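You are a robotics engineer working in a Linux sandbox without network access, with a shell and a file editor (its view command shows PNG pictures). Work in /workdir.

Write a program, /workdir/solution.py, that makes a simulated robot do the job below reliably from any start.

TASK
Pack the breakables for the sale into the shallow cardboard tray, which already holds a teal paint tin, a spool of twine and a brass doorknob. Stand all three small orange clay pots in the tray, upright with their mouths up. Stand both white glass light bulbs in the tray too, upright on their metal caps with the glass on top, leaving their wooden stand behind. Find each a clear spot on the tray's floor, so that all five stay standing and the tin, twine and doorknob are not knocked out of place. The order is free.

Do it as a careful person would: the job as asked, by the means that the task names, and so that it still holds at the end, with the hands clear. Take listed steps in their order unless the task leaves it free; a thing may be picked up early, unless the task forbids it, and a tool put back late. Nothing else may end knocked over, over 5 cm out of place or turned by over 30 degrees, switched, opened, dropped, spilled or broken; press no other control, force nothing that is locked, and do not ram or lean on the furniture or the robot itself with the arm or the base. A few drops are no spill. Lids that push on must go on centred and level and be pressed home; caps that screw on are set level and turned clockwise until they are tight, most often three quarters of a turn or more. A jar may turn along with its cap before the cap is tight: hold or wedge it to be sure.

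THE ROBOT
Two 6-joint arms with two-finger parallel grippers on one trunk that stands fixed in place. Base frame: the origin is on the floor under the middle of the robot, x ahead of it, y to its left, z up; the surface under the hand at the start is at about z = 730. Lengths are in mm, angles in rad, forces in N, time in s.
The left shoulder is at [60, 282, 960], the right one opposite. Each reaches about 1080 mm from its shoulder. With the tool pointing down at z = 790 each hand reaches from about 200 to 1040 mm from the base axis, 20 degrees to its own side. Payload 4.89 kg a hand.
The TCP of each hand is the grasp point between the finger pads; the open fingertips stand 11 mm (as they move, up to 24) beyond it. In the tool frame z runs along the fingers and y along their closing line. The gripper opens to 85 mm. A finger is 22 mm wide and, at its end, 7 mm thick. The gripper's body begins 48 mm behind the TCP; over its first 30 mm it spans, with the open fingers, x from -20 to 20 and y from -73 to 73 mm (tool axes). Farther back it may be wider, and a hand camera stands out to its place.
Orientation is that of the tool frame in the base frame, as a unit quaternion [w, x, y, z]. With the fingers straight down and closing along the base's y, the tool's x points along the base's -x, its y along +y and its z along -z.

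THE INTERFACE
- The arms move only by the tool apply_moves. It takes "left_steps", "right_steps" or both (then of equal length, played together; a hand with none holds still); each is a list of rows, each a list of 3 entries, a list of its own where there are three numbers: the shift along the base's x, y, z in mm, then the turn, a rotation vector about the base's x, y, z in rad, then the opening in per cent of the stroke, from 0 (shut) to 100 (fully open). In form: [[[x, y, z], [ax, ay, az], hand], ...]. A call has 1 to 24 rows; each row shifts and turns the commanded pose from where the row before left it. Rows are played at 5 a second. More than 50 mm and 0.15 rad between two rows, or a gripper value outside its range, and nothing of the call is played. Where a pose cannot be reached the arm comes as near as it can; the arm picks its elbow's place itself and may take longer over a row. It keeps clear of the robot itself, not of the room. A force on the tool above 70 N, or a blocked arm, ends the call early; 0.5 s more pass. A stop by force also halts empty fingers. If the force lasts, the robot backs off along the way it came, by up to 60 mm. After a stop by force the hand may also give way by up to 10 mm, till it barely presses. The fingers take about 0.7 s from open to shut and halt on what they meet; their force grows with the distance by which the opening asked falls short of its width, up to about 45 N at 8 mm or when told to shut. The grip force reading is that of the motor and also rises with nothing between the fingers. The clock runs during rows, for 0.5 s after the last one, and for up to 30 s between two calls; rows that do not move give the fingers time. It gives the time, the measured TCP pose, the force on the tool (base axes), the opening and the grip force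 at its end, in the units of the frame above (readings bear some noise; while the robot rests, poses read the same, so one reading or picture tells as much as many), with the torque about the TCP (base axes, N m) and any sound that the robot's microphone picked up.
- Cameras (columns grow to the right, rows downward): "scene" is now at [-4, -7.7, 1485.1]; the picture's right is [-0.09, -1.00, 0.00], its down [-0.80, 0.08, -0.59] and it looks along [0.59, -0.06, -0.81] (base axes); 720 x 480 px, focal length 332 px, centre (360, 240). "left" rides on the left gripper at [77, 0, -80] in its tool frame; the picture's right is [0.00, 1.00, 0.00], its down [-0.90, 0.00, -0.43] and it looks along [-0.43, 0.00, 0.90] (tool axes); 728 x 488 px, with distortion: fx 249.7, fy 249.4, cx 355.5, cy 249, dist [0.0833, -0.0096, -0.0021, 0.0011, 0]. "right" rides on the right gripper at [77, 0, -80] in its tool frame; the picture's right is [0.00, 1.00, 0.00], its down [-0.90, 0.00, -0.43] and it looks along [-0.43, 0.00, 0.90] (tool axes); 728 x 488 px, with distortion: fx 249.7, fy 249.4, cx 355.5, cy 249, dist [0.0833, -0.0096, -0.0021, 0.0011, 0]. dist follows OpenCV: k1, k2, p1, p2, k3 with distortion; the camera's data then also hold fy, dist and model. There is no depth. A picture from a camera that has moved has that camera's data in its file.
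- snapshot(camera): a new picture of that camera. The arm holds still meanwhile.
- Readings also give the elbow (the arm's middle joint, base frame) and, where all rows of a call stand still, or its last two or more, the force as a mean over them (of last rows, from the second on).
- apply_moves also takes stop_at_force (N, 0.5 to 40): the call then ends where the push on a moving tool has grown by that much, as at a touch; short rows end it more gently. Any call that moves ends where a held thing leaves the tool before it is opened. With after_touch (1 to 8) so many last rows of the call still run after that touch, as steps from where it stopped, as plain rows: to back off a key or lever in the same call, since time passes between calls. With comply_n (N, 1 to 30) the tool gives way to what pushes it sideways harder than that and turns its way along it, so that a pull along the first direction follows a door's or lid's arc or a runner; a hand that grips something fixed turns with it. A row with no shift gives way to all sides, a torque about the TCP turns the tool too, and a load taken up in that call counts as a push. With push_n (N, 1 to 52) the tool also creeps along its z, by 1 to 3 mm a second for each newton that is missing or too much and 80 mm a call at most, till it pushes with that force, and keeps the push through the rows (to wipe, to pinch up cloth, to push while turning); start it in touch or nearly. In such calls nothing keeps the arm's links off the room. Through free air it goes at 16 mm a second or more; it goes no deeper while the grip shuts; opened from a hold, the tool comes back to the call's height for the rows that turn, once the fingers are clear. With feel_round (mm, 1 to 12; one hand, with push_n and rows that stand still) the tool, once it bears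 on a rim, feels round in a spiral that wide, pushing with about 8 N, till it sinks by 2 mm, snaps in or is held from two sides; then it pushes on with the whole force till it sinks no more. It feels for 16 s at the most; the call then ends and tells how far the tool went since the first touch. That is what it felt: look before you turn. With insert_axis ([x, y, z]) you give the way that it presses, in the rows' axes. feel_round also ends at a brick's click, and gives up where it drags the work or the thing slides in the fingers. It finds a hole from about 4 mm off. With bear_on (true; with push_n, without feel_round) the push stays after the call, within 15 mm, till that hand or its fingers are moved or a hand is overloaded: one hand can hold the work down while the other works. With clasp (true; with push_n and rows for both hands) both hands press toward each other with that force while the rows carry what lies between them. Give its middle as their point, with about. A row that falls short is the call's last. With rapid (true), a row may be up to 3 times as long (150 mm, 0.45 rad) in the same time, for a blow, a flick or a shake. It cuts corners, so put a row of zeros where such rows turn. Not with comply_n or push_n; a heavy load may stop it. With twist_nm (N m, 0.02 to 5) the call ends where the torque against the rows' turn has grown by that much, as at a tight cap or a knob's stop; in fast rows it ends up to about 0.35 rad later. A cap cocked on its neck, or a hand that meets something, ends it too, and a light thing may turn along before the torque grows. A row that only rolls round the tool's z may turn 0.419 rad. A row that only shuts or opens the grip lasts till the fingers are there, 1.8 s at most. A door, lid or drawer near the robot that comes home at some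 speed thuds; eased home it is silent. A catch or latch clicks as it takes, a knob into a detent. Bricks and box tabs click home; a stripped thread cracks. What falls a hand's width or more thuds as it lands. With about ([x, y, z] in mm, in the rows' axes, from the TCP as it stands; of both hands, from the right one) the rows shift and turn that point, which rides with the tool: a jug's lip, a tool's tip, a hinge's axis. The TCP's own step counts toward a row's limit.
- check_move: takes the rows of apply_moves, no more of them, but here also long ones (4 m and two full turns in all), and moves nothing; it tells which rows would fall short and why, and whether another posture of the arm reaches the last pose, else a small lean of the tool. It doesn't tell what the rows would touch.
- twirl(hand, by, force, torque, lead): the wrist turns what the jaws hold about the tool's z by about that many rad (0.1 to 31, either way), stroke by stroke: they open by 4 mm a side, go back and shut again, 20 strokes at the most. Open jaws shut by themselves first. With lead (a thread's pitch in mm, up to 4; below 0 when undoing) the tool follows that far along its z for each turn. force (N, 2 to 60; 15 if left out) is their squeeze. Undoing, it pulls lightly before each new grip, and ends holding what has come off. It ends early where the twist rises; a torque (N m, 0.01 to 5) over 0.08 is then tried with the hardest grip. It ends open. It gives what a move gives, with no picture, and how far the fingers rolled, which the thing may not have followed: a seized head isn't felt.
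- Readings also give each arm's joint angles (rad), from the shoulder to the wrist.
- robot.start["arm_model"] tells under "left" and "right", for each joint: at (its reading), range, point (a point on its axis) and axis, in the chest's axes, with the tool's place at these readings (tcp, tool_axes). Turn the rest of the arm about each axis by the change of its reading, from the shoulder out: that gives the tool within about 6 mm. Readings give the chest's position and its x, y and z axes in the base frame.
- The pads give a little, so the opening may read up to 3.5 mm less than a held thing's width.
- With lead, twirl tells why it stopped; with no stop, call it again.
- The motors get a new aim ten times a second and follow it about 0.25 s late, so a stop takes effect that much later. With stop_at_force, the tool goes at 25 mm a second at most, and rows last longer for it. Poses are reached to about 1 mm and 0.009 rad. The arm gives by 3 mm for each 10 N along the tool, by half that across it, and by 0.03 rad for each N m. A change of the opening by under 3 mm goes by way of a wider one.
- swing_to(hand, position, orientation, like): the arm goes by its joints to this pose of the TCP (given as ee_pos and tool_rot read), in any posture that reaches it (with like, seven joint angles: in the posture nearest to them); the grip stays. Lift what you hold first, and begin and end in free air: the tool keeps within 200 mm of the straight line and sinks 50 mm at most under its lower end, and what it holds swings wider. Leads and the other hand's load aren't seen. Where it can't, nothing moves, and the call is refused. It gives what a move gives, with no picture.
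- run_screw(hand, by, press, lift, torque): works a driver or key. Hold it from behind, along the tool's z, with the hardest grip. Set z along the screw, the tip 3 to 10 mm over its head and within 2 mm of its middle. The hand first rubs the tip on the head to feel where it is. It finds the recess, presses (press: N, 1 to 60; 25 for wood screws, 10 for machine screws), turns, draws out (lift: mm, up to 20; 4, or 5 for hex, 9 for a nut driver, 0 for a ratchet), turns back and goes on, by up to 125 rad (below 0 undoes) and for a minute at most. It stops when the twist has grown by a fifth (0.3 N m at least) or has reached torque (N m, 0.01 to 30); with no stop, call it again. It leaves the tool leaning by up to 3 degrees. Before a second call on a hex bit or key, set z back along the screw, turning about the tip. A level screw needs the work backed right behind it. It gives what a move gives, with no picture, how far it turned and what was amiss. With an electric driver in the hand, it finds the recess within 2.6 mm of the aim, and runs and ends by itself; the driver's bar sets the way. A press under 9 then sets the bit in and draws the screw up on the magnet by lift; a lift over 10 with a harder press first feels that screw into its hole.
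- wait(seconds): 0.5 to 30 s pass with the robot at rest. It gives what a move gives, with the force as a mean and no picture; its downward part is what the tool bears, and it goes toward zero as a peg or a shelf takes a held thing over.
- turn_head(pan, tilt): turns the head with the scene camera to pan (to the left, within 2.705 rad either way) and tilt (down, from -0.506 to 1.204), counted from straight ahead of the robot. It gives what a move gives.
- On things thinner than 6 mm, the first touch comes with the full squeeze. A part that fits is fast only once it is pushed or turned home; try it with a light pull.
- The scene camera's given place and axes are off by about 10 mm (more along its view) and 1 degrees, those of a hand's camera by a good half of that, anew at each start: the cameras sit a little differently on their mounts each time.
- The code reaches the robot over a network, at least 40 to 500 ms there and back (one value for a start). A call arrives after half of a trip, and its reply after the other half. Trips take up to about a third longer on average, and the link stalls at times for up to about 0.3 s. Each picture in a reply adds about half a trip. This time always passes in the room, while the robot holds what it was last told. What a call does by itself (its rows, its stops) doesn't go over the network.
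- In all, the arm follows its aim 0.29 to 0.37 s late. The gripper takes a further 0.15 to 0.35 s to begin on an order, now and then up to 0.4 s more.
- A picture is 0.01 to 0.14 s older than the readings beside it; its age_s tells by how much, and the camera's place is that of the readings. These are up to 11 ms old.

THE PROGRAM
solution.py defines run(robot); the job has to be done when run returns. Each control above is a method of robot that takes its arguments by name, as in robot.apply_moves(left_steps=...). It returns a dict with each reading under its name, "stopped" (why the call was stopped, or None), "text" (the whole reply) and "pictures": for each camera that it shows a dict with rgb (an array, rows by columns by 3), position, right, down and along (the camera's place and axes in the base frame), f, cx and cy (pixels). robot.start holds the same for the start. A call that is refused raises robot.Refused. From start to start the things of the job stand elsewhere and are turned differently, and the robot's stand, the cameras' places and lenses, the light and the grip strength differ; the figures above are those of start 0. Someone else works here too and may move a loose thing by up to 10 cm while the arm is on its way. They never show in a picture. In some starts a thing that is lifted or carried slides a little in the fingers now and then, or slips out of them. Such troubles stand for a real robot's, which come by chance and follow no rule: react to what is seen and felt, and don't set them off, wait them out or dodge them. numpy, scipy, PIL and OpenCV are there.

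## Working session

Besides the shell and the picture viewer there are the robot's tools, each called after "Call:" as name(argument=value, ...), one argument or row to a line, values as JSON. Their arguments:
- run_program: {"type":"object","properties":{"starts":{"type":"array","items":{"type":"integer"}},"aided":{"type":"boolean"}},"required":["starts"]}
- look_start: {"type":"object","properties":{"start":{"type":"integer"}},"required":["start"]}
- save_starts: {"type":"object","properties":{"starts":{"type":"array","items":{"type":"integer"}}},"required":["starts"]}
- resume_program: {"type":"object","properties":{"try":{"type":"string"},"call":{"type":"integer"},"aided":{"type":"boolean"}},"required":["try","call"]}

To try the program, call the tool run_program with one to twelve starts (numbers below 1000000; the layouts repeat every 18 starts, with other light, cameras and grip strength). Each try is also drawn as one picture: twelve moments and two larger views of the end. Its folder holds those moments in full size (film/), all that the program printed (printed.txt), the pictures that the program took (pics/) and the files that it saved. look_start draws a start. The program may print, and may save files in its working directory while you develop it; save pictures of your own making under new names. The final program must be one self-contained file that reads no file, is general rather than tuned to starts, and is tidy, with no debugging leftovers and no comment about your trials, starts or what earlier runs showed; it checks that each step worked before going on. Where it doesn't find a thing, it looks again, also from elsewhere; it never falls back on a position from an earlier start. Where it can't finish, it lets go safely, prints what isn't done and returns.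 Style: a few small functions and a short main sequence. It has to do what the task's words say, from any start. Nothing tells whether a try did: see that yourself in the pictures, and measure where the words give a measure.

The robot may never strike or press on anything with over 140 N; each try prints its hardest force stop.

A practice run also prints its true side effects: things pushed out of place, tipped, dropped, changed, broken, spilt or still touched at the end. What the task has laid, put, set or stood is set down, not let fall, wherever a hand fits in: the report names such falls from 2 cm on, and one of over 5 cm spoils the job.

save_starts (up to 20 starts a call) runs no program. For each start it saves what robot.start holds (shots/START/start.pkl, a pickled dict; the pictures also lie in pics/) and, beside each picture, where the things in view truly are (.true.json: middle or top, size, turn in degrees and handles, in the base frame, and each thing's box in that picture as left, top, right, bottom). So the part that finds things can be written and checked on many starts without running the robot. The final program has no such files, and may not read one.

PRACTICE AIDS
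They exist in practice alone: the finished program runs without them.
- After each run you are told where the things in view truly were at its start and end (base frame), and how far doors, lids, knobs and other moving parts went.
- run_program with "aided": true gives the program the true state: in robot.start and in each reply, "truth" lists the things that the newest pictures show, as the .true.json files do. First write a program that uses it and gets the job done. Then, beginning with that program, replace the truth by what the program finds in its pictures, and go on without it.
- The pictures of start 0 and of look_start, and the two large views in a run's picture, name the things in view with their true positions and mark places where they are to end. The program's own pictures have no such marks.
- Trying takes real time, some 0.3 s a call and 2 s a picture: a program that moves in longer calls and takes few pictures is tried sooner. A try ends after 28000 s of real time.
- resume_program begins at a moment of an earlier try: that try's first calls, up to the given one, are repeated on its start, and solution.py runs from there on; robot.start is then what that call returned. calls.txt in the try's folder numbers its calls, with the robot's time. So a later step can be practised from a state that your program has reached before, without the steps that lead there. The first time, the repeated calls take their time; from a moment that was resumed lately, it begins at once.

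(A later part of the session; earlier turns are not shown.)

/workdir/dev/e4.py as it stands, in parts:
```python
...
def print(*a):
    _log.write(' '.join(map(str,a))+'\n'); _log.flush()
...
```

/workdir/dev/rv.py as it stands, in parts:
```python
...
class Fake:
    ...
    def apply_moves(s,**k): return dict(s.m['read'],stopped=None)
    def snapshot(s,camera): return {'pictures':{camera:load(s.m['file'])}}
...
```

View /workdir/runs/018_start55/film.png

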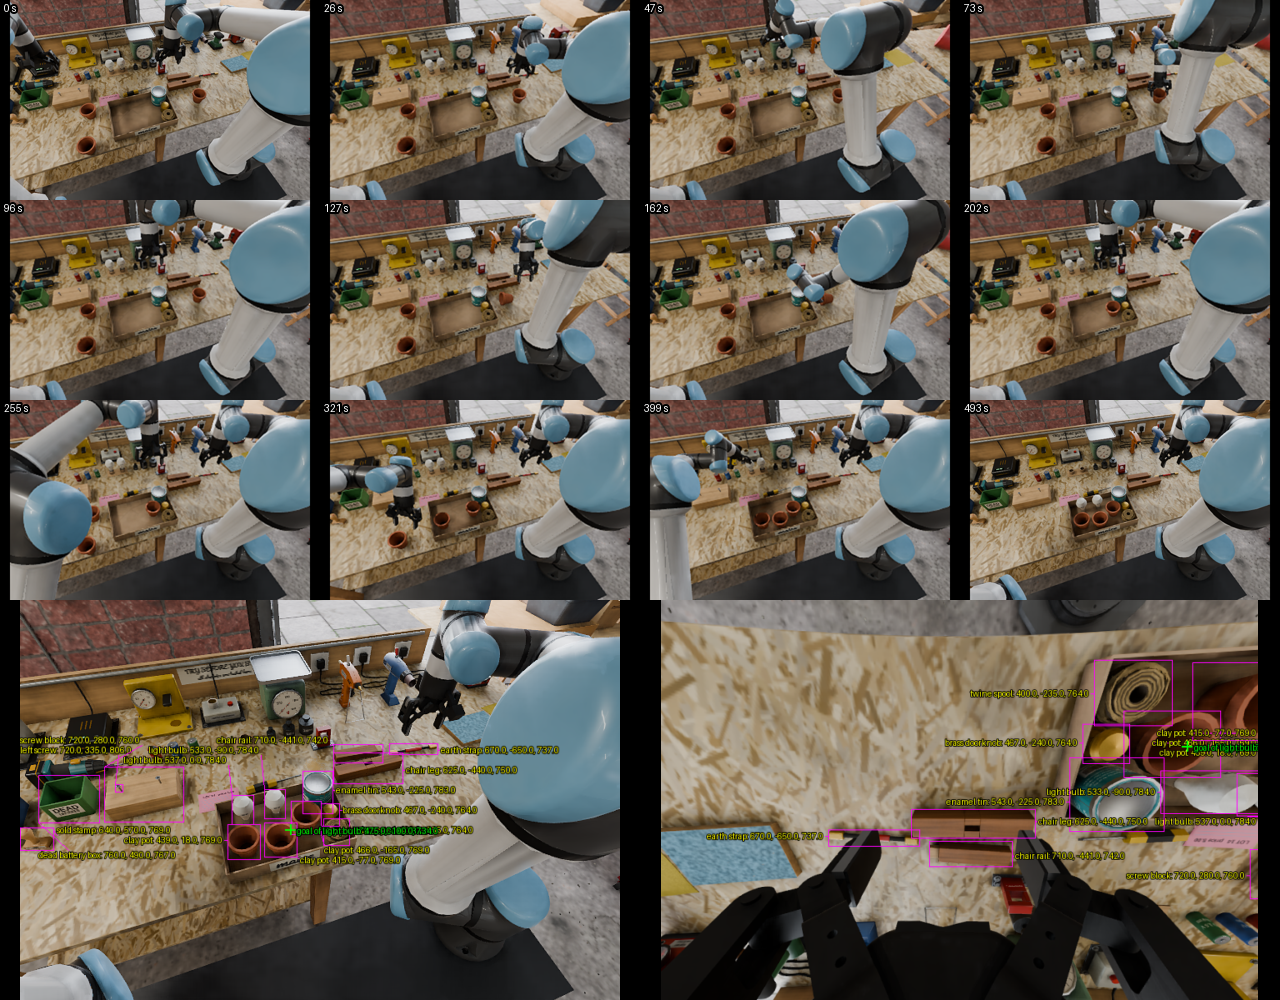

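```bash
cd /workdir && awk '{printf "%s:%s:%s ", $1, $2, substr($4,1,2)} NR%12==0{print ""}' runs/018_start55/calls.txt; echo; ls runs/018_start55/pics | grep png | tr '\n' ' '; cat runs/018_start55/printed.txt; cat dev/mont.py; cat dev/spy.py; cat dev/l.sh; cat dev/mk.sh
```

```text
1:2.4:ap 2:3.9:ap 3:4.4:sn 4:8.4:ap 5:9.9:ap 6:10.4:sn 7:13.0:ap 8:14.5:ap 9:14.9:sn 10:18.2:ap 11:19.9:ap 12:20.3:sn 
13:24.3:ap 14:25.9:ap 15:26.4:sn 16:28.9:ap 17:30.4:ap 18:30.9:sn 19:32.1:sn 20:36.7:ap 21:38.2:ap 22:38.7:sn 23:41.0:ap 24:42.5:ap 
25:42.9:sn 26:46.5:ap 27:48.0:ap 28:48.5:sn 29:50.7:ap 30:52.2:ap 31:52.6:sn 32:54.9:ch 33:55.5:ch 34:55.9:ch 35:59.7:ap 36:65.2:ap 
37:66.7:ap 38:67.2:sn 39:68.8:ap 40:72.5:ap 41:74.5:ap 42:76.4:ap 43:77.6:ap 44:79.7:ap 45:81.8:ap 46:83.3:ap 47:85.2:ap 48:86.8:ap 
49:87.3:sn 50:89.5:ap 51:91.1:ap 52:91.6:sn 53:94.4:ap 54:95.9:ap 55:96.3:sn 56:98.5:ap 57:100.0:ap 58:100.5:sn 59:103.3:ch 60:103.8:ch 
61:104.2:ch 62:107.6:ap 63:112.9:ap 64:114.4:ap 65:115.0:sn 66:116.5:ap 67:120.0:ap 68:121.9:ap 69:123.9:ap 70:125.7:ap 71:126.9:ap 72:129.0:ap 
73:130.9:ap 74:132.7:ap 75:134.2:ap 76:134.7:sn 77:136.9:ap 78:138.5:ap 79:139.0:sn 80:142.8:ap 81:144.3:ap 82:144.8:sn 83:146.9:ap 84:148.6:ap 
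85:149.0:sn 86:151.8:ch 87:152.2:ch 88:152.7:ch 89:155.8:ap 90:161.7:ap 91:163.0:ap 92:164.6:ap 93:165.1:sn 94:166.8:ap 95:170.5:ap 96:172.8:ap 
97:174.8:ap 98:176.5:ap 99:181.2:ap 100:187.1:ap 101:188.4:ap 102:191.3:ap 103:193.1:ap 104:195.0:ap 105:196.7:ap 106:200.1:ap 107:201.6:ap 108:202.1:sn 
109:204.2:ap 110:205.7:ap 111:206.2:sn 112:211.3:ap 113:211.8:ch 114:212.2:ch 115:212.7:ch 116:215.2:ap 117:220.2:ap 118:221.8:ap 119:222.2:sn 120:223.8:ap 
121:227.6:ap 122:229.6:ap 123:231.5:ap 124:233.1:ap 125:234.2:ap 126:236.2:ap 127:238.1:ap 128:239.5:ap 129:241.8:ap 130:243.4:ap 131:243.9:sn 132:246.2:ap 
133:247.7:ap 134:248.2:sn 135:250.6:ap 136:252.2:ap 137:252.7:sn 138:254.9:ap 139:256.4:ap 140:256.9:sn 141:259.0:ch 142:259.4:ch 143:259.9:ch 144:262.8:ap 
145:268.1:ap 146:269.6:ap 147:270.0:sn 148:271.6:ap 149:275.1:ap 150:277.0:ap 151:278.9:ap 152:280.5:ap 153:282.7:ap 154:287.3:ap 155:289.6:ap 156:291.6:ap 
157:293.5:ap 158:295.2:ap 159:297.9:ap 160:299.5:ap 161:299.9:sn 162:302.1:ap 163:303.7:ap 164:304.2:sn 165:306.3:ch 166:306.8:ch 167:307.2:ch 168:310.4:ap 
169:315.6:ap 170:317.2:ap 171:317.6:sn 172:319.4:ap 173:321.4:ap 174:323.0:ap 175:325.1:ap 176:326.6:ap 177:327.1:sn 178:329.2:ap 179:330.8:ap 180:331.3:sn 
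181:334.1:ap 182:335.6:ap 183:336.1:sn 184:338.2:ap 185:339.8:ap 186:340.3:sn 187:342.6:ch 188:343.0:ch 189:343.4:ch 190:346.6:ap 191:351.9:ap 192:353.4:ap 
193:353.9:sn 194:357.6:ap 195:359.7:ap 196:361.6:ap 197:363.2:ap 198:365.9:ap 199:370.8:ap 200:373.2:ap 201:375.1:ap 202:377.1:ap 203:378.8:ap 204:381.1:ap 
205:382.8:ap 206:383.2:sn 207:385.5:ap 208:387.0:ap 209:387.5:sn 210:389.5:ch 211:390.0:ch 212:390.5:ch 213:393.7:ap 214:397.6:ap 215:399.2:ap 216:399.6:sn 
217:401.2:ap 218:405.3:ap 219:407.2:ap 220:409.1:ap 221:410.6:ap 222:413.6:ap 223:418.2:ap 224:421.0:ap 225:423.0:ap 226:424.9:ap 227:426.4:ap 228:429.1:ap 
229:430.6:ap 230:431.1:sn 231:433.2:ap 232:434.7:ap 233:435.2:sn 234:441.2:ap 235:441.6:ch 236:442.2:ch 237:442.6:ch 238:446.4:ap 239:450.3:ap 240:451.8:ap 
241:452.3:sn 242:454.2:ap 243:458.5:ap 244:460.7:ap 245:462.6:ap 246:464.2:ap 247:467.1:ap 248:471.7:ap 249:474.4:ap 250:476.3:ap 251:478.2:ap 252:479.8:ap 
253:482.1:ap 254:483.6:ap 255:484.0:sn 256:486.3:ap 257:487.8:ap 258:488.2:sn 259:492.6:ap 
000_left.png 000_right.png 000_scene.png 003_left.png 007_left.png 011_left.png 015_right.png 019_right.png 022_right.png 024_scene.png 028_right.png 031_right.png 035_right.png 039_right.png 048_right.png 062_right.png 066_right.png 070_right.png 073_right.png 082_right.png 096_right.png 099_right.png 103_right.png 106_right.png 116_right.png 135_right.png 138_right.png 147_left.png 161_left.png 164_left.png 167_left.png 171_left.png 179_left.png 194_left.png 198_left.png 205_left.png 212_left.png 215_left.png 218_left.png 222_left.png 229_left.png 244_left.png 247_left.png 255_left.png 270_left.png 273_left.png 282_right.png 297_right.png 300_right.png Done: 3 of 3 pots seen standing in the tray.
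Done: 2 of 2 bulbs seen standing in the tray.
import sys
from PIL import Image, ImageDraw
def mont(files,out,cols=2,scale=1.0,rot=False):
    ims=[Image.open(f).convert('RGB') for f in files]
    w=int(728*scale);h=int(488*scale)
    W=Image.new('RGB',(w*cols,h*((len(ims)+cols-1)//cols)))
    for i,(im,f) in enumerate(zip(ims,files)):
        if rot and 'scene' not in f: im=im.rotate(180)
        im=im.resize((int(im.width*scale),int(im.height*scale)),Image.LANCZOS)
        ImageDraw.Draw(im).text((4,4),'/'.join(f.split('/')[-3:]),fill=(0,255,0))
        W.paste(im,((i%cols)*w,(i//cols)*h))
    W.save(out)
if __name__=='__main__':
    mont(sys.argv[4:],sys.argv[1],int(sys.argv[2]),float(sys.argv[3]),True)


# ---- development wrapper
import json as _json, time as _time
np.set_printoptions(precision=2, suppress=True, linewidth=250)
def LOG(*a):
    with open('log.txt', 'a') as f: print(*a, file=f)
def _t(t): return '%s %.2f %s%s' % (t.kind, t.score, t.foot.round(), '' if t.axis[2] == 1 else ' tilt %.0f %s' % (np.degrees(np.arccos(t.axis[2])), t.axis))
def _h(h): return '%s zyx %s c%.1f' % (h.place.round(), Rotation.from_matrix(h.turn @ pointing().T).as_euler("ZYX", True).round(), h.cost)
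def _wrap(owner, name, after):
    get = owner.__getitem__ if isinstance(owner, dict) else lambda n: getattr(owner, n)
    f = get(name)
    def g(*a, **k):
        r = f(*a, **k); after(r, *a, **k); return r
    owner.__setitem__(name, g) if isinstance(owner, dict) else setattr(owner, name, g)
_G = globals()
_wrap(Bench, 'update', lambda r, b, v, c, h: LOG('know', c[:2].round(), '|', '; '.join(_t(t) for t in b.things)))
_wrap(Bench, 'inspect', lambda r, b: LOG('tray', b.tray.centre, b.tray.yaw, '%.2f' % b.tray.score))
_wrap(_G, 'tumbled', lambda r, v, k, p, l: LOG('tumbled at', p.round(), _t(r)))
_wrap(_G, 'plan', lambda r, b, t: LOG('plan', r[0].side, t.kind, r[1].grasp.point, 'gc', r[1].grasp.cost, _h(r[1]), '->', _h(r[2])))
_wrap(_G, 'slide', lambda r, v, t, st=None: LOG('confirm' if len(st) == 2 else 'seat', '%.2f' % r.score, r.foot - t.foot) if len(v) == 1 else None)
_wrap(_G, 'pick', lambda r, a, t: None if r else LOG('failed pick', a.place, a.width))
_wrap(_G, 'carry', lambda r, b, a, t: None if r else LOG('failed carry', a.place, a.width))
_wrap(_G, 'set_down', lambda r, a, p: LOG('down', r, a.place - p.place, a.width))
class Spy:
    def __init__(s, r): s.r = r; s.start = r.start; s.Refused = r.Refused; s.meta = []; s.last = dict(r.start); s.n = 0
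    def __getattr__(s, name):
        def call(**k):
            r = getattr(s.r, name)(**k); s.n += 1
            if name == 'snapshot':
                c = k['camera']
                s.meta.append(dict(cam=c, n=s.n, truth=r.get('truth'), read={a: b for a, b in s.last.items() if a.startswith(c) and 'steps' not in a}))
                _json.dump(s.meta, open('meta.json', 'w')); LOG('  #%d snap' % s.n, c)
            elif name == 'check_move':
                if 'every row is in reach' not in r['text']: LOG('  #%d check' % s.n, r['text'][:200].replace('\n', ' '))
            else:
                s.last = r; c = 'left' if 'left_steps' in k else 'right'
                tr = [(o['name'][-4:], o['centre'], o['tilt']) for o in r.get('truth') or [] if o['name'] in ('clay pot', 'light bulb') and 'centre' in o]
                LOG('  #%d t%.1f' % (s.n, r['time']), c, r[c + '_ee_pos'], 'w', r[c + '_width'], 'F', r[c + '_contact_force'], 'g', r[c + '_gripper_force'], 'STOP ' + r['stopped'][:90] if r['stopped'] else '', r.get('sound', '') or '', '|', tr if tr else '')
            return r
        return call
_run = run
def run(robot):
    t = _time.process_time()
    _run(Spy(robot))
    print('cpu %.0f' % (_time.process_time() - t))
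#!/bin/bash
# short log: plans, confirms, downs, failures; runs of failed checks are counted
awk '/ check /{n++; next} /^  #/ && !/held thing/{next} /^tray/{next} /^know/{k=$0; if (f) print; f=0; next} {if(n) print "  (" n " checks failed)"; n=0; if ($1=="failed"||$2=="False") f=1; print} END{if(n) print "  (" n " checks failed)"; print k}' $1/log.txt | sed 's/STOP.*//; s/  */ /g; s/\. / /g; s/\.\]/]/g' | cut -c1-${2:-260}
#!/bin/bash
cd /workdir; cat dev/sol.py "$@" dev/spy.py > solution.py; python3 -c "import ast;ast.parse(open('solution.py').read())"
```

```bash
cd /workdir && P=runs/018_start55/pics; python dev/mont.py v.png 3 0.7 $P/048_right.png $P/062_right.png $P/082_right.png $P/096_right.png $P/116_right.png $P/147_left.png $P/161_left.png $P/179_left.png $P/205_left.png && cp solution.py dev/sol_v2.py && dev/mk.sh
```

```text
(no output)
```

View /workdir/v.png

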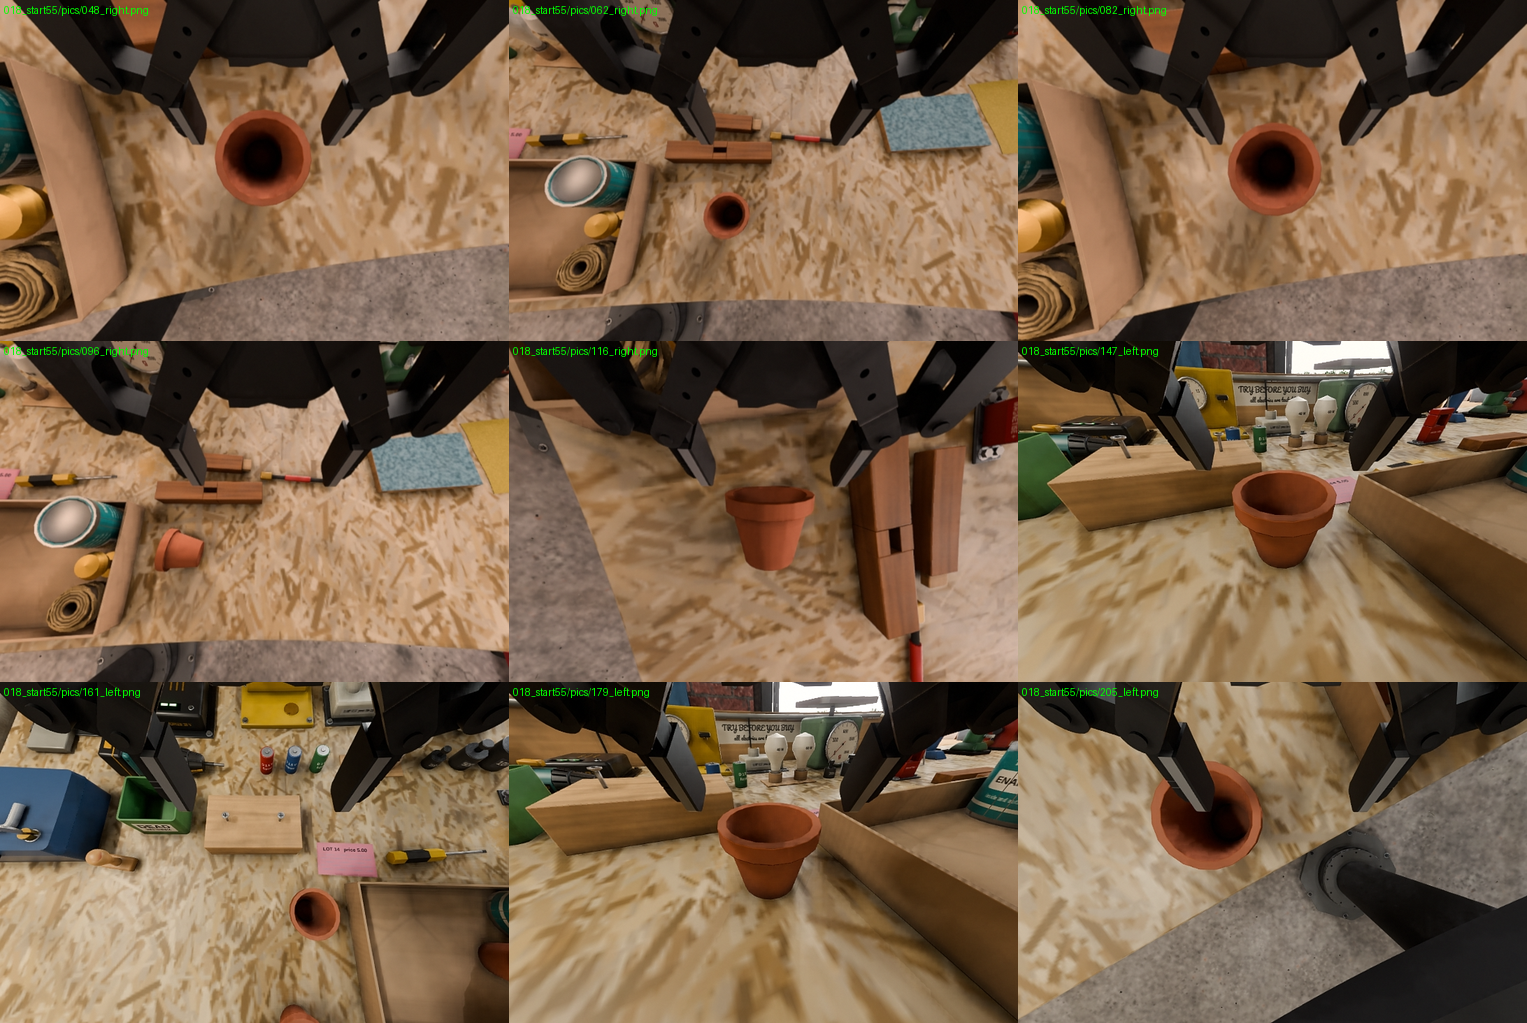

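Call:
run_program(
  starts=[55],
  aided=true,
)

```text
start 55: the program ran to its end; ended at 308 s after 154 calls; force stops 0; side effects: none; picture: runs/019_start55/film.png
truly, at the start (base frame, mm): clay pot middle [477.0, -471.0, 765.0], turned 106.0 degrees; cob tray top [475.0, -100.0, 734.0], turned -90.0 degrees; clay pot middle [353.0, 204.0, 765.0], turned -102.0 degrees; clay pot middle [563.0, 187.0, 765.0], turned 176.0 degrees; light bulb middle [900.0, 20.0, 788.0], turned -90.0 degrees; light bulb middle [900.0, -60.0, 788.0], turned -90.0 degrees; enamel tin middle [543.0, -225.0, 783.0], turned 180.0 degrees; twine spool middle [400.0, -235.0, 764.0], turned 180.0 degrees; brass doorknob middle [467.0, -240.0, 764.0], turned 180.0 degrees; left screw middle [720.0, 335.0, 806.0], slid to 0.0 (shut 0.0, open 24.0); right screw middle [720.0, 225.0, 806.0], slid to 0.0 (shut 0.0, open 24.0); screw block middle [720.0, 280.0, 760.0], turned -90.0 degrees; chair leg middle [625.0, -440.0, 750.0], turned -90.0 degrees; dead battery box middle [760.0, 490.0, 767.0], turned -90.0 degrees; cob tray middle [475.0, -100.0, 757.0], turned -90.0 degrees; torch battery middle [894.0, 250.0, 760.0], turned -84.0 degrees
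truly, at the end (base frame, mm): clay pot middle [465.0, -161.0, 769.0], turned -157.0 degrees; cob tray top [475.0, -100.0, 734.0], turned -90.0 degrees; clay pot middle [414.0, -73.0, 769.0], turned -107.0 degrees; clay pot middle [437.0, 18.0, 769.0], turned 147.0 degrees; light bulb middle [536.0, 8.0, 784.0], turned -90.0 degrees; light bulb middle [532.0, -84.0, 784.0], turned -81.0 degrees; enamel tin middle [543.0, -225.0, 783.0], turned 180.0 degrees; twine spool middle [400.0, -235.0, 764.0], turned 180.0 degrees; brass doorknob middle [467.0, -240.0, 764.0], turned 180.0 degrees; chair leg middle [625.0, -440.0, 750.0], turned -90.0 degrees; sold stamp middle [640.0, 570.0, 769.0], turned -100.0 degrees; left screw middle [720.0, 335.0, 806.0], slid to 0.0 (shut 0.0, open 24.0); chair rail middle [710.0, -441.0, 742.0], turned 176.0 degrees; dead battery box middle [760.0, 490.0, 767.0], turned -90.0 degrees; earth strap middle [670.0, -650.0, 737.0], turned -95.0 degrees; screw block middle [720.0, 280.0, 760.0], turned -90.0 degrees
truly, parts that move: left screw slides from 0 (shut) to 24 (open) mm: 0 at the start, 0 to 0 on the way, 0 at the end; right screw slides from 0 (shut) to 24 (open) mm: 0 at the start, 0 to 0 on the way, 0 at the end; cash box lock turns from 0 (shut) to 90 (open) degrees: 0 at the start, 0 to 0 on the way, 0 at the end; spring scale pan slides from 0 (shut) to 24 (open) mm: 0.1 at the start, 0.1 to 0.1 on the way, 0.1 at the end; cell tester probe slides from 0 (shut) to 22 (open) mm: -0 at the start, -0 to -0 on the way, -0 at the end; bulb tester test key slides from 0 (shut) to 4 (open) mm: -0 at the start, -0 to -0 on the way, -0 at the end
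Done: 3 of 3 pots seen standing in the tray.
Done: 2 of 2 bulbs seen standing in the tray.
cpu 11
```

```bash
cd /workdir && dev/l.sh runs/019_start55 200; grep -n "  #\(3[5-9]\|4[0-6]\) " runs/019_start55/log.txt | cut -c1-260; cat > solution.py <<'EOF'
def run(robot):
    s = robot.start
    print(s['text'][:1500])
    print([(o['name'], o.get('centre'), o.get('tilt')) for o in s.get('truth') or [] if o['name'] == 'clay pot'])
    for c in ('right',):
        r = robot.snapshot(camera=c)
        print([(o['name'], o.get('centre'), o.get('tilt')) for o in r.get('truth') or [] if o['name'] == 'clay pot'])
EOF
```

```text
plan right pot (0, 0, 58) gc 0.0 [ 476 -472 788] zyx [-10 30 0] c-9.8 -> [ 463 -161 792] zyx [90 30 -0] c-5.9
confirm 0.96 [0 0 0]
down True [ 0.9 -0.91 1.4 ] 73.5
plan left pot (0, 0, 58) gc 0.0 [564 186 788] zyx [-20 -30 0] c-9.9 -> [437 19 792] zyx [-50 -30 -0] c-9.6
confirm 0.95 [-2 0.5 0 ]
down True [-0.68 -0.17 0.7 ] 75.7
plan left pot (0, 0, 58) gc 0.0 [354 204 788] zyx [-30 30 0] c-9.9 -> [413 -78 792] zyx [-40 30 -0] c-2.1
confirm 0.96 [ 0 -1 0]
down True [-1.04 2.35 4.6 ] 73.1
plan left bulb (0, 0, 73) gc 0 [898 18 811] zyx [-40 -32 0] c-8.9 -> [536 8 807] zyx [-40 -32 0] c-9.8
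confirm 0.79 [2 1 0]
down True [ 0.08 -0.31 0 ] 59.2
plan right bulb (0, 0, 73) gc 0 [900 -61 811] zyx [ 20 -32 -0] c-9.9 -> [533 -84 807] zyx [ 30 -32 0] c-9.8
confirm 0.73 [0 0.5 0 ]
down True [-0.71 -0.38 1.8 ] 59.0
know [ 475 -101] | tin 0.80 [ 542 -225 734]; knob 0.71 [ 465 -242 734]; twine 0.52 [ 399 -237 734]; pot 0.88 [ 464 -162 734]; pot 0.83 [412 -74 734]; pot 0.76 [435 17 734]; bulb 1.00 [531 -85 734]; bu
37:  #35 t58.0 right [509.1, -478.9, 943.9] w 85.4 F [0.5, -0.7, 0.1] g 0.0   | [(' pot', [477.0, -471.0, 765.0], 0), (' pot', [353.0, 204.0, 765.0], 0), (' pot', [563.0, 187.0, 765.0], 0), ('bulb', [900.0, 20.0, 788.0], 0), ('bulb', [900.0, -60.0, 788.0], 0)]
38:  #36 t63.4 right [501.6, -475.5, 836.1] w 85.4 F [0.8, -0.9, 0.1] g 0.1   | [(' pot', [477.0, -471.0, 765.0], 0), (' pot', [353.0, 204.0, 765.0], 0), (' pot', [563.0, 187.0, 765.0], 0), ('bulb', [900.0, 20.0, 788.0], 0), ('bulb', [900.0, -60.0, 788.0], 0)]
39:  #37 t65.0 right [501.7, -475.5, 836.3] w 85.4 F [0.8, -0.3, -0.1] g 0.0   | [(' pot', [477.0, -471.0, 765.0], 0), (' pot', [353.0, 204.0, 765.0], 0), (' pot', [563.0, 187.0, 765.0], 0), ('bulb', [900.0, 20.0, 788.0], 0), ('bulb', [900.0, -60.0, 788.0], 0)
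40:  #38 snap right
42:  #39 t67.1 right [504.7, -476.7, 839.4] w 85.4 F [0.4, 1.0, 0.2] g 0.2   | [(' pot', [477.0, -471.0, 765.0], 0), (' pot', [353.0, 204.0, 765.0], 0), (' pot', [563.0, 187.0, 765.0], 0), ('bulb', [900.0, 20.0, 788.0], 0), ('bulb', [900.0, -60.0, 788.0], 0)]
43:  #40 t70.6 right [475.4, -471.2, 788.0] w 85.4 F [0.6, 1.0, -0.6] g 0.1   | [(' pot', [477.0, -471.0, 765.0], 0), (' pot', [353.0, 204.0, 765.0], 0), (' pot', [563.0, 187.0, 765.0], 0), ('bulb', [900.0, 20.0, 788.0], 0), ('bulb', [900.0, -60.0, 788.0], 0)]
44:  #41 t72.9 right [475.6, -471.1, 788.4] w 74.6 F [-0.1, 0.5, 0.1] g 25.0   | [(' pot', [477.0, -472.0, 765.0], 0), (' pot', [353.0, 204.0, 765.0], 0), (' pot', [563.0, 187.0, 765.0], 0), ('bulb', [900.0, 20.0, 788.0], 0), ('bulb', [900.0, -60.0, 788.0], 0)
45:  #42 t74.8 right [474.5, -472.3, 820.0] w 74.6 F [-0.3, -0.6, -1.7] g 24.8   | [(' pot', [476.0, -472.0, 797.0], 0), (' pot', [353.0, 204.0, 765.0], 0), (' pot', [563.0, 187.0, 765.0], 0), ('bulb', [900.0, 20.0, 788.0], 0), ('bulb', [900.0, -60.0, 788.0], 
46:  #43 t76.6 right [473.6, -471.6, 920.2] w 74.6 F [-0.5, -0.3, -1.3] g 24.6   | [(' pot', [475.0, -472.0, 897.0], 0), (' pot', [353.0, 204.0, 765.0], 0), (' pot', [563.0, 187.0, 765.0], 0), ('bulb', [900.0, 20.0, 788.0], 0), ('bulb', [900.0, -60.0, 788.0], 
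47:  #44 t80.3 right [462.3, -160.4, 923.1] w 73.5 F [-0.4, 0.1, -1.8] g 25.0   | [(' pot', [463.0, -160.0, 899.0], 1), (' pot', [353.0, 204.0, 765.0], 0), (' pot', [563.0, 187.0, 765.0], 0), ('bulb', [900.0, 20.0, 788.0], 0), ('bulb', [900.0, -60.0, 788.0], 0
48:  #45 t86.4 right [464.6, -161.4, 804.8] w 73.5 F [0.2, 0.0, -0.5] g 24.7   | [(' pot', [465.0, -160.0, 781.0], 1), (' pot', [353.0, 204.0, 765.0], 0), (' pot', [563.0, 187.0, 765.0], 0), ('bulb', [900.0, 20.0, 788.0], 0), ('bulb', [900.0, -60.0, 788.0], 0)
49:  #46 t87.8 right [465.3, -160.4, 800.1] w 73.5 F [0.4, -0.1, -2.0] g 25.0   | [(' pot', [466.0, -160.0, 776.0], 1), (' pot', [353.0, 204.0, 765.0], 0), (' pot', [563.0, 187.0, 765.0], 0), ('bulb', [900.0, 20.0, 788.0], 0), ('bulb', [900.0, -60.0, 788.0], 0
```

Call:
resume_program(
  try="018_start55",
  call=42,
  aided=true,
)

```text
start 55: the program ran to its end; ended at 77 s after 1 calls; force stops 0; side effects: claypot is still touched; picture: runs/020_start55/film.png
truly, at the start (base frame, mm): clay pot middle [477.0, -471.0, 765.0], turned 106.0 degrees; cob tray top [475.0, -100.0, 734.0], turned -90.0 degrees; clay pot middle [353.0, 204.0, 765.0], turned -102.0 degrees; clay pot middle [563.0, 187.0, 765.0], turned 176.0 degrees; light bulb middle [900.0, 20.0, 788.0], turned -90.0 degrees; light bulb middle [900.0, -60.0, 788.0], turned -90.0 degrees; enamel tin middle [543.0, -225.0, 783.0], turned 180.0 degrees; twine spool middle [400.0, -235.0, 764.0], turned 180.0 degrees; brass doorknob middle [467.0, -240.0, 764.0], turned 180.0 degrees; left screw middle [720.0, 335.0, 806.0], slid to 0.0 (shut 0.0, open 24.0); right screw middle [720.0, 225.0, 806.0], slid to 0.0 (shut 0.0, open 24.0); screw block middle [720.0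, 280.0, 760.0], turned -90.0 degrees; chair leg middle [625.0, -440.0, 750.0], turned -90.0 degrees; dead battery box middle [760.0, 490.0, 767.0], turned -90.0 degrees; cob tray middle [475.0, -100.0, 757.0], turned -90.0 degrees; torch battery middle [894.0, 250.0, 760.0], turned -84.0 degrees
truly, at the end (base frame, mm): clay pot middle [481.0, -472.0, 765.0], turned 93.0 degrees; cob tray top [475.0, -100.0, 734.0], turned -90.0 degrees; clay pot middle [353.0, 204.0, 765.0], turned -102.0 degrees; clay pot middle [563.0, 187.0, 765.0], turned 176.0 degrees; light bulb middle [900.0, 20.0, 788.0], turned -90.0 degrees; light bulb middle [900.0, -60.0, 788.0], turned -90.0 degrees; enamel tin middle [543.0, -225.0, 783.0], turned 180.0 degrees; twine spool middle [400.0, -235.0, 764.0], turned 180.0 degrees; brass doorknob middle [467.0, -240.0, 764.0], turned 180.0 degrees; chair leg middle [625.0, -440.0, 750.0], turned -90.0 degrees; chair rail middle [710.0, -441.0, 742.0], turned 176.0 degrees; earth strap middle [670.0, -650.0, 737.0], turned -95.0 degrees; left screw middle [720.0, 335.0, 806.0], slid to 0.0 (shut 0.0, open 24.0); sold stamp middle [640.0, 570.0, 769.0], turned -100.0 degrees; cash box key middle [674.0, 660.0, 838.0], turned 180.0 degrees; cash box lock middle [674.0, 660.0, 820.0], turned to 0.0 degrees (shut 0.0, open 90.0)
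truly, parts that move: left screw slides from 0 (shut) to 24 (open) mm: 0 at the start, 0 to 0 on the way, 0 at the end; right screw slides from 0 (shut) to 24 (open) mm: 0 at the start, 0 to 0 on the way, 0 at the end; cash box lock turns from 0 (shut) to 90 (open) degrees: 0 at the start, 0 to 0 on the way, 0 at the end; spring scale pan slides from 0 (shut) to 24 (open) mm: 0.1 at the start, 0.1 to 0.1 on the way, 0.1 at the end
time: 76.4
left_ee_pos: [519.7, 438.7, 1030.0]
left_tool_rot: [-0.085, -0.001, 0.996, 0.001]
left_contact_force: [-0.4, -1.0, 0.3]
left_torque: [-0.03, 0.0, -0.01]
left_width: 85.1
left_gripper_force: 0.2
left_joint angles: [-0.307, 0.014, 0.0, 1.815, 1.667, 1.625, -0.3]
left_elbow: [67.6, 414.6, 1386.7]
right_ee_pos: [475.2, -471.7, 821.6]
right_tool_rot: [-0.258, 0.085, 0.962, 0.024]
right_contact_force: [0.7, 0.0, 5.3]
right_torque: [-0.08, 0.0, -0.04]
right_width: 62.6
right_gripper_force: 0.8
right_joint angles: [-0.387, 0.377, 0.0, 1.972, 1.834, 1.674, -0.185]
right_elbow: [206.8, -472.6, 1356.8]
right joints allow a turn about the tool's z of: [3.142, -2.793]
chest position: [-0.1, 0.2, 960.0]
chest axes: [[1.0, 0.0, 0.0002], [0.0, 1.0, -0.0001], [-0.0002, 0.0001, 1.0]]
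head pan, tilt: [-0.332, 0.908]
[('clay pot', [481.0, -472.0, 765.0], 0), ('clay pot', [353.0, 204.0, 765.0], 0), ('clay pot', [563.0, 187.0, 765.0], 0)]
[('clay pot', [481.0, -472.0, 765.0], 0), ('clay pot', [353.0, 204.0, 765.0], 0), ('clay pot', [563.0, 187.0, 765.0], 0)]
```

Call:
resume_program(
  try="018_start55",
  call=43,
  aided=true,
)

```text
start 55: the program ran to its end; ended at 79 s after 1 calls; force stops 0; side effects: claypot is still touched; picture: runs/021_start55/film.png
truly, at the start (base frame, mm): clay pot middle [477.0, -471.0, 765.0], turned 106.0 degrees; cob tray top [475.0, -100.0, 734.0], turned -90.0 degrees; clay pot middle [353.0, 204.0, 765.0], turned -102.0 degrees; clay pot middle [563.0, 187.0, 765.0], turned 176.0 degrees; light bulb middle [900.0, 20.0, 788.0], turned -90.0 degrees; light bulb middle [900.0, -60.0, 788.0], turned -90.0 degrees; enamel tin middle [543.0, -225.0, 783.0], turned 180.0 degrees; twine spool middle [400.0, -235.0, 764.0], turned 180.0 degrees; brass doorknob middle [467.0, -240.0, 764.0], turned 180.0 degrees; left screw middle [720.0, 335.0, 806.0], slid to 0.0 (shut 0.0, open 24.0); right screw middle [720.0, 225.0, 806.0], slid to 0.0 (shut 0.0, open 24.0); screw block middle [720.0, 280.0, 760.0], turned -90.0 degrees; chair leg middle [625.0, -440.0, 750.0], turned -90.0 degrees; dead battery box middle [760.0, 490.0, 767.0], turned -90.0 degrees; cob tray middle [475.0, -100.0, 757.0], turned -90.0 degrees; torch battery middle [894.0, 250.0, 760.0], turned -84.0 degrees
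truly, at the end (base frame, mm): clay pot middle [481.0, -472.0, 765.0], turned 93.0 degrees; cob tray top [475.0, -100.0, 734.0], turned -90.0 degrees; clay pot middle [353.0, 204.0, 765.0], turned -102.0 degrees; clay pot middle [563.0, 187.0, 765.0], turned 176.0 degrees; light bulb middle [900.0, 20.0, 788.0], turned -90.0 degrees; light bulb middle [900.0, -60.0, 788.0], turned -90.0 degrees; enamel tin middle [543.0, -225.0, 783.0], turned 180.0 degrees; twine spool middle [400.0, -235.0, 764.0], turned 180.0 degrees; brass doorknob middle [467.0, -240.0, 764.0], turned 180.0 degrees; chair leg middle [625.0, -440.0, 750.0], turned -90.0 degrees; chair rail middle [710.0, -441.0, 742.0], turned 176.0 degrees; earth strap middle [670.0, -650.0, 737.0], turned -95.0 degrees; left screw middle [720.0, 335.0, 806.0], slid to 0.0 (shut 0.0, open 24.0); sold stamp middle [640.0, 570.0, 769.0], turned -100.0 degrees; cash box key middle [674.0, 660.0, 838.0], turned 180.0 degrees; cash box lock middle [674.0, 660.0, 820.0], turned to 0.0 degrees (shut 0.0, open 90.0)
truly, parts that move: left screw slides from 0 (shut) to 24 (open) mm: 0 at the start, 0 to 0 on the way, 0 at the end; right screw slides from 0 (shut) to 24 (open) mm: 0 at the start, 0 to 0 on the way, 0 at the end; cash box lock turns from 0 (shut) to 90 (open) degrees: 0 at the start, 0 to 0 on the way, 0 at the end
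time: 77.6
left_ee_pos: [520.7, 438.0, 1029.7]
left_tool_rot: [-0.086, -0.002, 0.996, 0.002]
left_contact_force: [0.3, -1.4, 0.0]
left_torque: [0.01, 0.08, -0.02]
left_width: 85.1
left_gripper_force: 0.2
left_joint angles: [-0.307, 0.014, 0.0, 1.815, 1.667, 1.623, -0.3]
left_elbow: [67.6, 414.6, 1386.7]
right_ee_pos: [475.0, -472.0, 821.7]
right_tool_rot: [-0.26, 0.085, 0.961, 0.024]
right_contact_force: [-0.1, 0.5, 1.4]
right_torque: [0.04, 0.07, -0.07]
right_width: 62.2
right_gripper_force: 0.3
right_joint angles: [-0.387, 0.375, 0.0, 1.97, 1.827, 1.676, -0.183]
right_elbow: [206.8, -471.6, 1356.8]
right joints allow a turn about the tool's z of: [3.142, -2.793]
chest position: [0.5, -0.6, 959.9]
chest axes: [[1.0, -0.0001, -0.0007], [0.0001, 1.0, 0.0006], [0.0007, -0.0006, 1.0]]
head pan, tilt: [-0.332, 0.908]
stopped in row 1 (right hand): the held thing left the tool; the commanded pose is now the measured one
[('clay pot', [481.0, -472.0, 765.0], 0), ('clay pot', [353.0, 204.0, 765.0], 0), ('clay pot', [563.0, 187.0, 765.0], 0)]
[('clay pot', [481.0, -472.0, 765.0], 0), ('clay pot', [353.0, 204.0, 765.0], 0), ('clay pot', [563.0, 187.0, 765.0], 0)]
```

```bash
cd /workdir && cat > solution.py <<'EOF'
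def show(tag, r, c):
    print(tag, 't', r['time'], r[c+'_ee_pos'], 'w', r[c+'_width'], 'g', r[c+'_gripper_force'], 'F', r[c+'_contact_force'], r.get('stopped') or '',
          [(o.get('centre'), o.get('tilt')) for o in r.get('truth') or [] if o['name'] == 'clay pot' and abs(o['centre'][1] - r[c+'_ee_pos'][1]) < 90])
def run(robot):
    s = robot.start
    c = 'right' if s['right_width'] < 83 else 'left'
    show('start', s, c)
    r = robot.snapshot(camera=c)
    for i in range(12):
        r = robot.apply_moves(**{c+'_steps': [[[0, 0, 4 if i < 8 else 25], [0, 0, 0], 62/0.85]]})
        show(i, r, c)
EOF
```

```text
(no output)
```

Call:
resume_program(
  try="018_start55",
  call=41,
  aided=true,
)

```text
start 55: the program ran to its end; ended at 92 s after 13 calls; force stops 0; side effects: claypot is still touched; picture: runs/022_start55/film.png
truly, at the start (base frame, mm): clay pot middle [477.0, -471.0, 765.0], turned 106.0 degrees; cob tray top [475.0, -100.0, 734.0], turned -90.0 degrees; clay pot middle [353.0, 204.0, 765.0], turned -102.0 degrees; clay pot middle [563.0, 187.0, 765.0], turned 176.0 degrees; light bulb middle [900.0, 20.0, 788.0], turned -90.0 degrees; light bulb middle [900.0, -60.0, 788.0], turned -90.0 degrees; enamel tin middle [543.0, -225.0, 783.0], turned 180.0 degrees; twine spool middle [400.0, -235.0, 764.0], turned 180.0 degrees; brass doorknob middle [467.0, -240.0, 764.0], turned 180.0 degrees; left screw middle [720.0, 335.0, 806.0], slid to 0.0 (shut 0.0, open 24.0); right screw middle [720.0, 225.0, 806.0], slid to 0.0 (shut 0.0, open 24.0); screw block middle [720.0, 280.0, 760.0], turned -90.0 degrees; chair leg middle [625.0, -440.0, 750.0], turned -90.0 degrees; dead battery box middle [760.0, 490.0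, 767.0], turned -90.0 degrees; cob tray middle [475.0, -100.0, 757.0], turned -90.0 degrees; torch battery middle [894.0, 250.0, 760.0], turned -84.0 degrees
truly, at the end (base frame, mm): clay pot middle [485.0, -474.0, 873.0], turned 100.0 degrees; cob tray top [475.0, -100.0, 734.0], turned -90.0 degrees; clay pot middle [353.0, 204.0, 765.0], turned -102.0 degrees; clay pot middle [563.0, 187.0, 765.0], turned 176.0 degrees; light bulb middle [900.0, 20.0, 788.0], turned -90.0 degrees; light bulb middle [900.0, -60.0, 788.0], turned -90.0 degrees; enamel tin middle [543.0, -225.0, 783.0], turned 180.0 degrees; twine spool middle [400.0, -235.0, 764.0], turned 180.0 degrees; brass doorknob middle [467.0, -240.0, 764.0], turned 180.0 degrees; chair leg middle [625.0, -440.0, 750.0], turned -90.0 degrees; chair rail middle [710.0, -441.0, 742.0], turned 176.0 degrees; left screw middle [720.0, 335.0, 806.0], slid to 0.0 (shut 0.0, open 24.0); earth strap middle [670.0, -650.0, 737.0], turned -95.0 degrees; sold stamp middle [640.0, 570.0, 769.0], turned -100.0 degrees; cash box key middle [674.0, 660.0, 838.0], turned 180.0 degrees; cash box lock middle [674.0, 660.0, 820.0], turned to 0.0 degrees (shut 0.0, open 90.0)
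truly, parts that move: left screw slides from 0 (shut) to 24 (open) mm: 0 at the start, 0 to 0 on the way, 0 at the end; right screw slides from 0 (shut) to 24 (open) mm: 0 at the start, 0 to 0 on the way, 0 at the end; cash box lock turns from 0 (shut) to 90 (open) degrees: 0 at the start, 0 to 0 on the way, 0 at the end; spring scale pan slides from 0 (shut) to 24 (open) mm: 0.1 at the start, 0.1 to 0.1 on the way, 0.1 at the end
start t 74.5 [474.9, -470.3, 788.1] w 74.3 g 24.6 F [0.5, 0.2, 0.0]  [([477.0, -471.0, 765.0], 0)]
0 t 76.5 [474.9, -470.6, 791.7] w 74.3 g 24.2 F [-0.3, -0.5, -0.5]  [([477.0, -471.0, 769.0], 0)]
1 t 78.0 [474.8, -470.5, 796.6] w 74.3 g 24.7 F [-0.6, -0.4, -1.5]  [([477.0, -471.0, 774.0], 0)]
2 t 79.3 [475.4, -470.8, 800.2] w 74.3 g 24.2 F [-0.2, 0.6, -1.4]  [([477.0, -471.0, 777.0], 0)]
3 t 80.6 [475.3, -470.8, 804.2] w 74.3 g 25.1 F [0.7, 0.9, -0.7]  [([477.0, -471.0, 782.0], 0)]
4 t 82.0 [475.3, -470.7, 808.1] w 74.3 g 25.0 F [-0.2, -0.4, -1.0]  [([477.0, -471.0, 785.0], 0)]
5 t 83.3 [475.3, -471.0, 812.1] w 74.1 g 18.0 F [0.3, 0.5, -0.5]  [([483.0, -473.0, 765.0], 0)]
6 t 84.7 [475.1, -471.8, 815.9] w 74.1 g 25.0 F [1.0, 0.2, -1.4]  [([483.0, -474.0, 769.0], 0)]
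7 t 86.0 [474.8, -471.2, 820.0] w 74.1 g 24.9 F [-0.4, -0.7, -1.6]  [([483.0, -473.0, 773.0], 0)]
8 t 87.4 [476.0, -471.6, 846.4] w 74.1 g 24.8 F [-0.4, -0.1, -1.6]  [([484.0, -473.0, 799.0], 0)]
9 t 88.7 [476.3, -472.9, 871.1] w 74.1 g 25.1 F [-0.3, 0.5, -1.9]  [([485.0, -475.0, 824.0], 0)]
10 t 90.1 [476.9, -472.3, 895.4] w 74.1 g 24.4 F [0.0, 0.5, -1.8]  [([485.0, -474.0, 848.0], 0)]
11 t 91.5 [476.5, -472.0, 919.5] w 74.1 g 24.7 F [-0.2, -0.4, -1.8]  [([485.0, -474.0, 873.0], 0)]
```

Call:
resume_program(
  try="018_start55",
  call=68,
  aided=true,
)

```text
start 55: the program ran to its end; ended at 139 s after 13 calls; force stops 0; side effects: claypot is still touched; picture: runs/023_start55/film.png
truly, at the start (base frame, mm): clay pot middle [477.0, -471.0, 765.0], turned 106.0 degrees; cob tray top [475.0, -100.0, 734.0], turned -90.0 degrees; clay pot middle [353.0, 204.0, 765.0], turned -102.0 degrees; clay pot middle [563.0, 187.0, 765.0], turned 176.0 degrees; light bulb middle [900.0, 20.0, 788.0], turned -90.0 degrees; light bulb middle [900.0, -60.0, 788.0], turned -90.0 degrees; enamel tin middle [543.0, -225.0, 783.0], turned 180.0 degrees; twine spool middle [400.0, -235.0, 764.0], turned 180.0 degrees; brass doorknob middle [467.0, -240.0, 764.0], turned 180.0 degrees; left screw middle [720.0, 335.0, 806.0], slid to 0.0 (shut 0.0, open 24.0); right screw middle [720.0, 225.0, 806.0], slid to 0.0 (shut 0.0, open 24.0); screw block middle [720.0, 280.0, 760.0], turned -90.0 degrees; chair leg middle [625.0, -440.0, 750.0], turned -90.0 degrees; dead battery box middle [760.0, 490.0, 767.0], turned -90.0 degrees; cob tray middle [475.0, -100.0, 757.0], turned -90.0 degrees; torch battery middle [894.0, 250.0, 760.0], turned -84.0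 degrees
truly, at the end (base frame, mm): clay pot middle [480.0, -475.0, 895.0], turned 95.0 degrees; cob tray top [475.0, -100.0, 734.0], turned -90.0 degrees; clay pot middle [353.0, 204.0, 765.0], turned -102.0 degrees; clay pot middle [563.0, 187.0, 765.0], turned 176.0 degrees; light bulb middle [900.0, 20.0, 788.0], turned -90.0 degrees; light bulb middle [900.0, -60.0, 788.0], turned -90.0 degrees; enamel tin middle [543.0, -225.0, 783.0], turned 180.0 degrees; twine spool middle [400.0, -235.0, 764.0], turned 180.0 degrees; brass doorknob middle [467.0, -240.0, 764.0], turned 180.0 degrees; chair leg middle [625.0, -440.0, 750.0], turned -90.0 degrees; chair rail middle [710.0, -441.0, 742.0], turned 176.0 degrees; earth strap middle [670.0, -650.0, 737.0], turned -95.0 degrees; left screw middle [720.0, 335.0, 806.0], slid to 0.0 (shut 0.0, open 24.0); sold stamp middle [640.0, 570.0, 769.0], turned -100.0 degrees; cash box key middle [674.0, 660.0, 838.0], turned 180.0 degrees; cash box lock middle [674.0, 660.0, 820.0], turned to 0.0 degrees (shut 0.0, open 90.0)
truly, parts that move: left screw slides from 0 (shut) to 24 (open) mm: 0 at the start, 0 to 0 on the way, 0 at the end; right screw slides from 0 (shut) to 24 (open) mm: 0 at the start, 0 to 0 on the way, 0 at the end; cash box lock turns from 0 (shut) to 90 (open) degrees: 0 at the start, 0 to 0 on the way, 0 at the end
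start t 121.9 [479.7, -474.8, 789.9] w 76.3 g 24.6 F [0.2, 0.1, -0.1]  [([480.0, -475.0, 765.0], 0)]
0 t 124.0 [479.6, -474.8, 792.7] w 76.3 g 24.2 F [-0.3, -0.5, -0.5]  [([480.0, -475.0, 768.0], 0)]
1 t 125.4 [480.4, -475.1, 797.0] w 76.3 g 24.7 F [-0.6, -0.4, -1.6]  [([481.0, -475.0, 773.0], 0)]
2 t 126.8 [479.9, -475.1, 801.1] w 76.3 g 24.2 F [-0.2, 0.6, -1.4]  [([481.0, -475.0, 777.0], 0)]
3 t 128.2 [479.9, -475.1, 804.6] w 76.3 g 25.1 F [0.7, 0.9, -0.7]  [([481.0, -475.0, 780.0], 0)]
4 t 129.5 [479.1, -473.6, 808.5] w 76.3 g 25.0 F [-0.2, -0.4, -1.0]  [([480.0, -474.0, 784.0], 0)]
5 t 130.9 [478.8, -474.9, 813.2] w 76.3 g 25.0 F [0.1, 0.4, -1.8]  [([479.0, -475.0, 789.0], 0)]
6 t 132.2 [479.0, -473.6, 816.0] w 76.3 g 24.8 F [0.1, 1.0, -1.1]  [([480.0, -474.0, 792.0], 0)]
7 t 133.5 [478.8, -474.0, 820.3] w 76.3 g 25.0 F [-0.2, -0.4, -2.1]  [([479.0, -474.0, 796.0], 0)]
8 t 134.8 [479.5, -475.1, 844.8] w 76.3 g 24.6 F [-0.3, -0.6, -1.1]  [([480.0, -475.0, 820.0], 0)]
9 t 136.1 [479.4, -475.2, 871.0] w 76.3 g 24.5 F [0.7, 0.0, -1.1]  [([480.0, -475.0, 847.0], 0)]
10 t 137.4 [479.5, -475.1, 894.5] w 76.3 g 24.6 F [0.5, 0.1, -1.9]  [([480.0, -475.0, 870.0], 0)]
11 t 138.8 [479.1, -475.0, 918.9] w 76.3 g 24.5 F [0.1, 0.0, -1.9]  [([480.0, -475.0, 894.0], 0)]
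```

```bash
cd /workdir && cp dev/sol.py solution.py && cmp solution.py runs/018_start55/solution.py && echo same
```

```text
same
```

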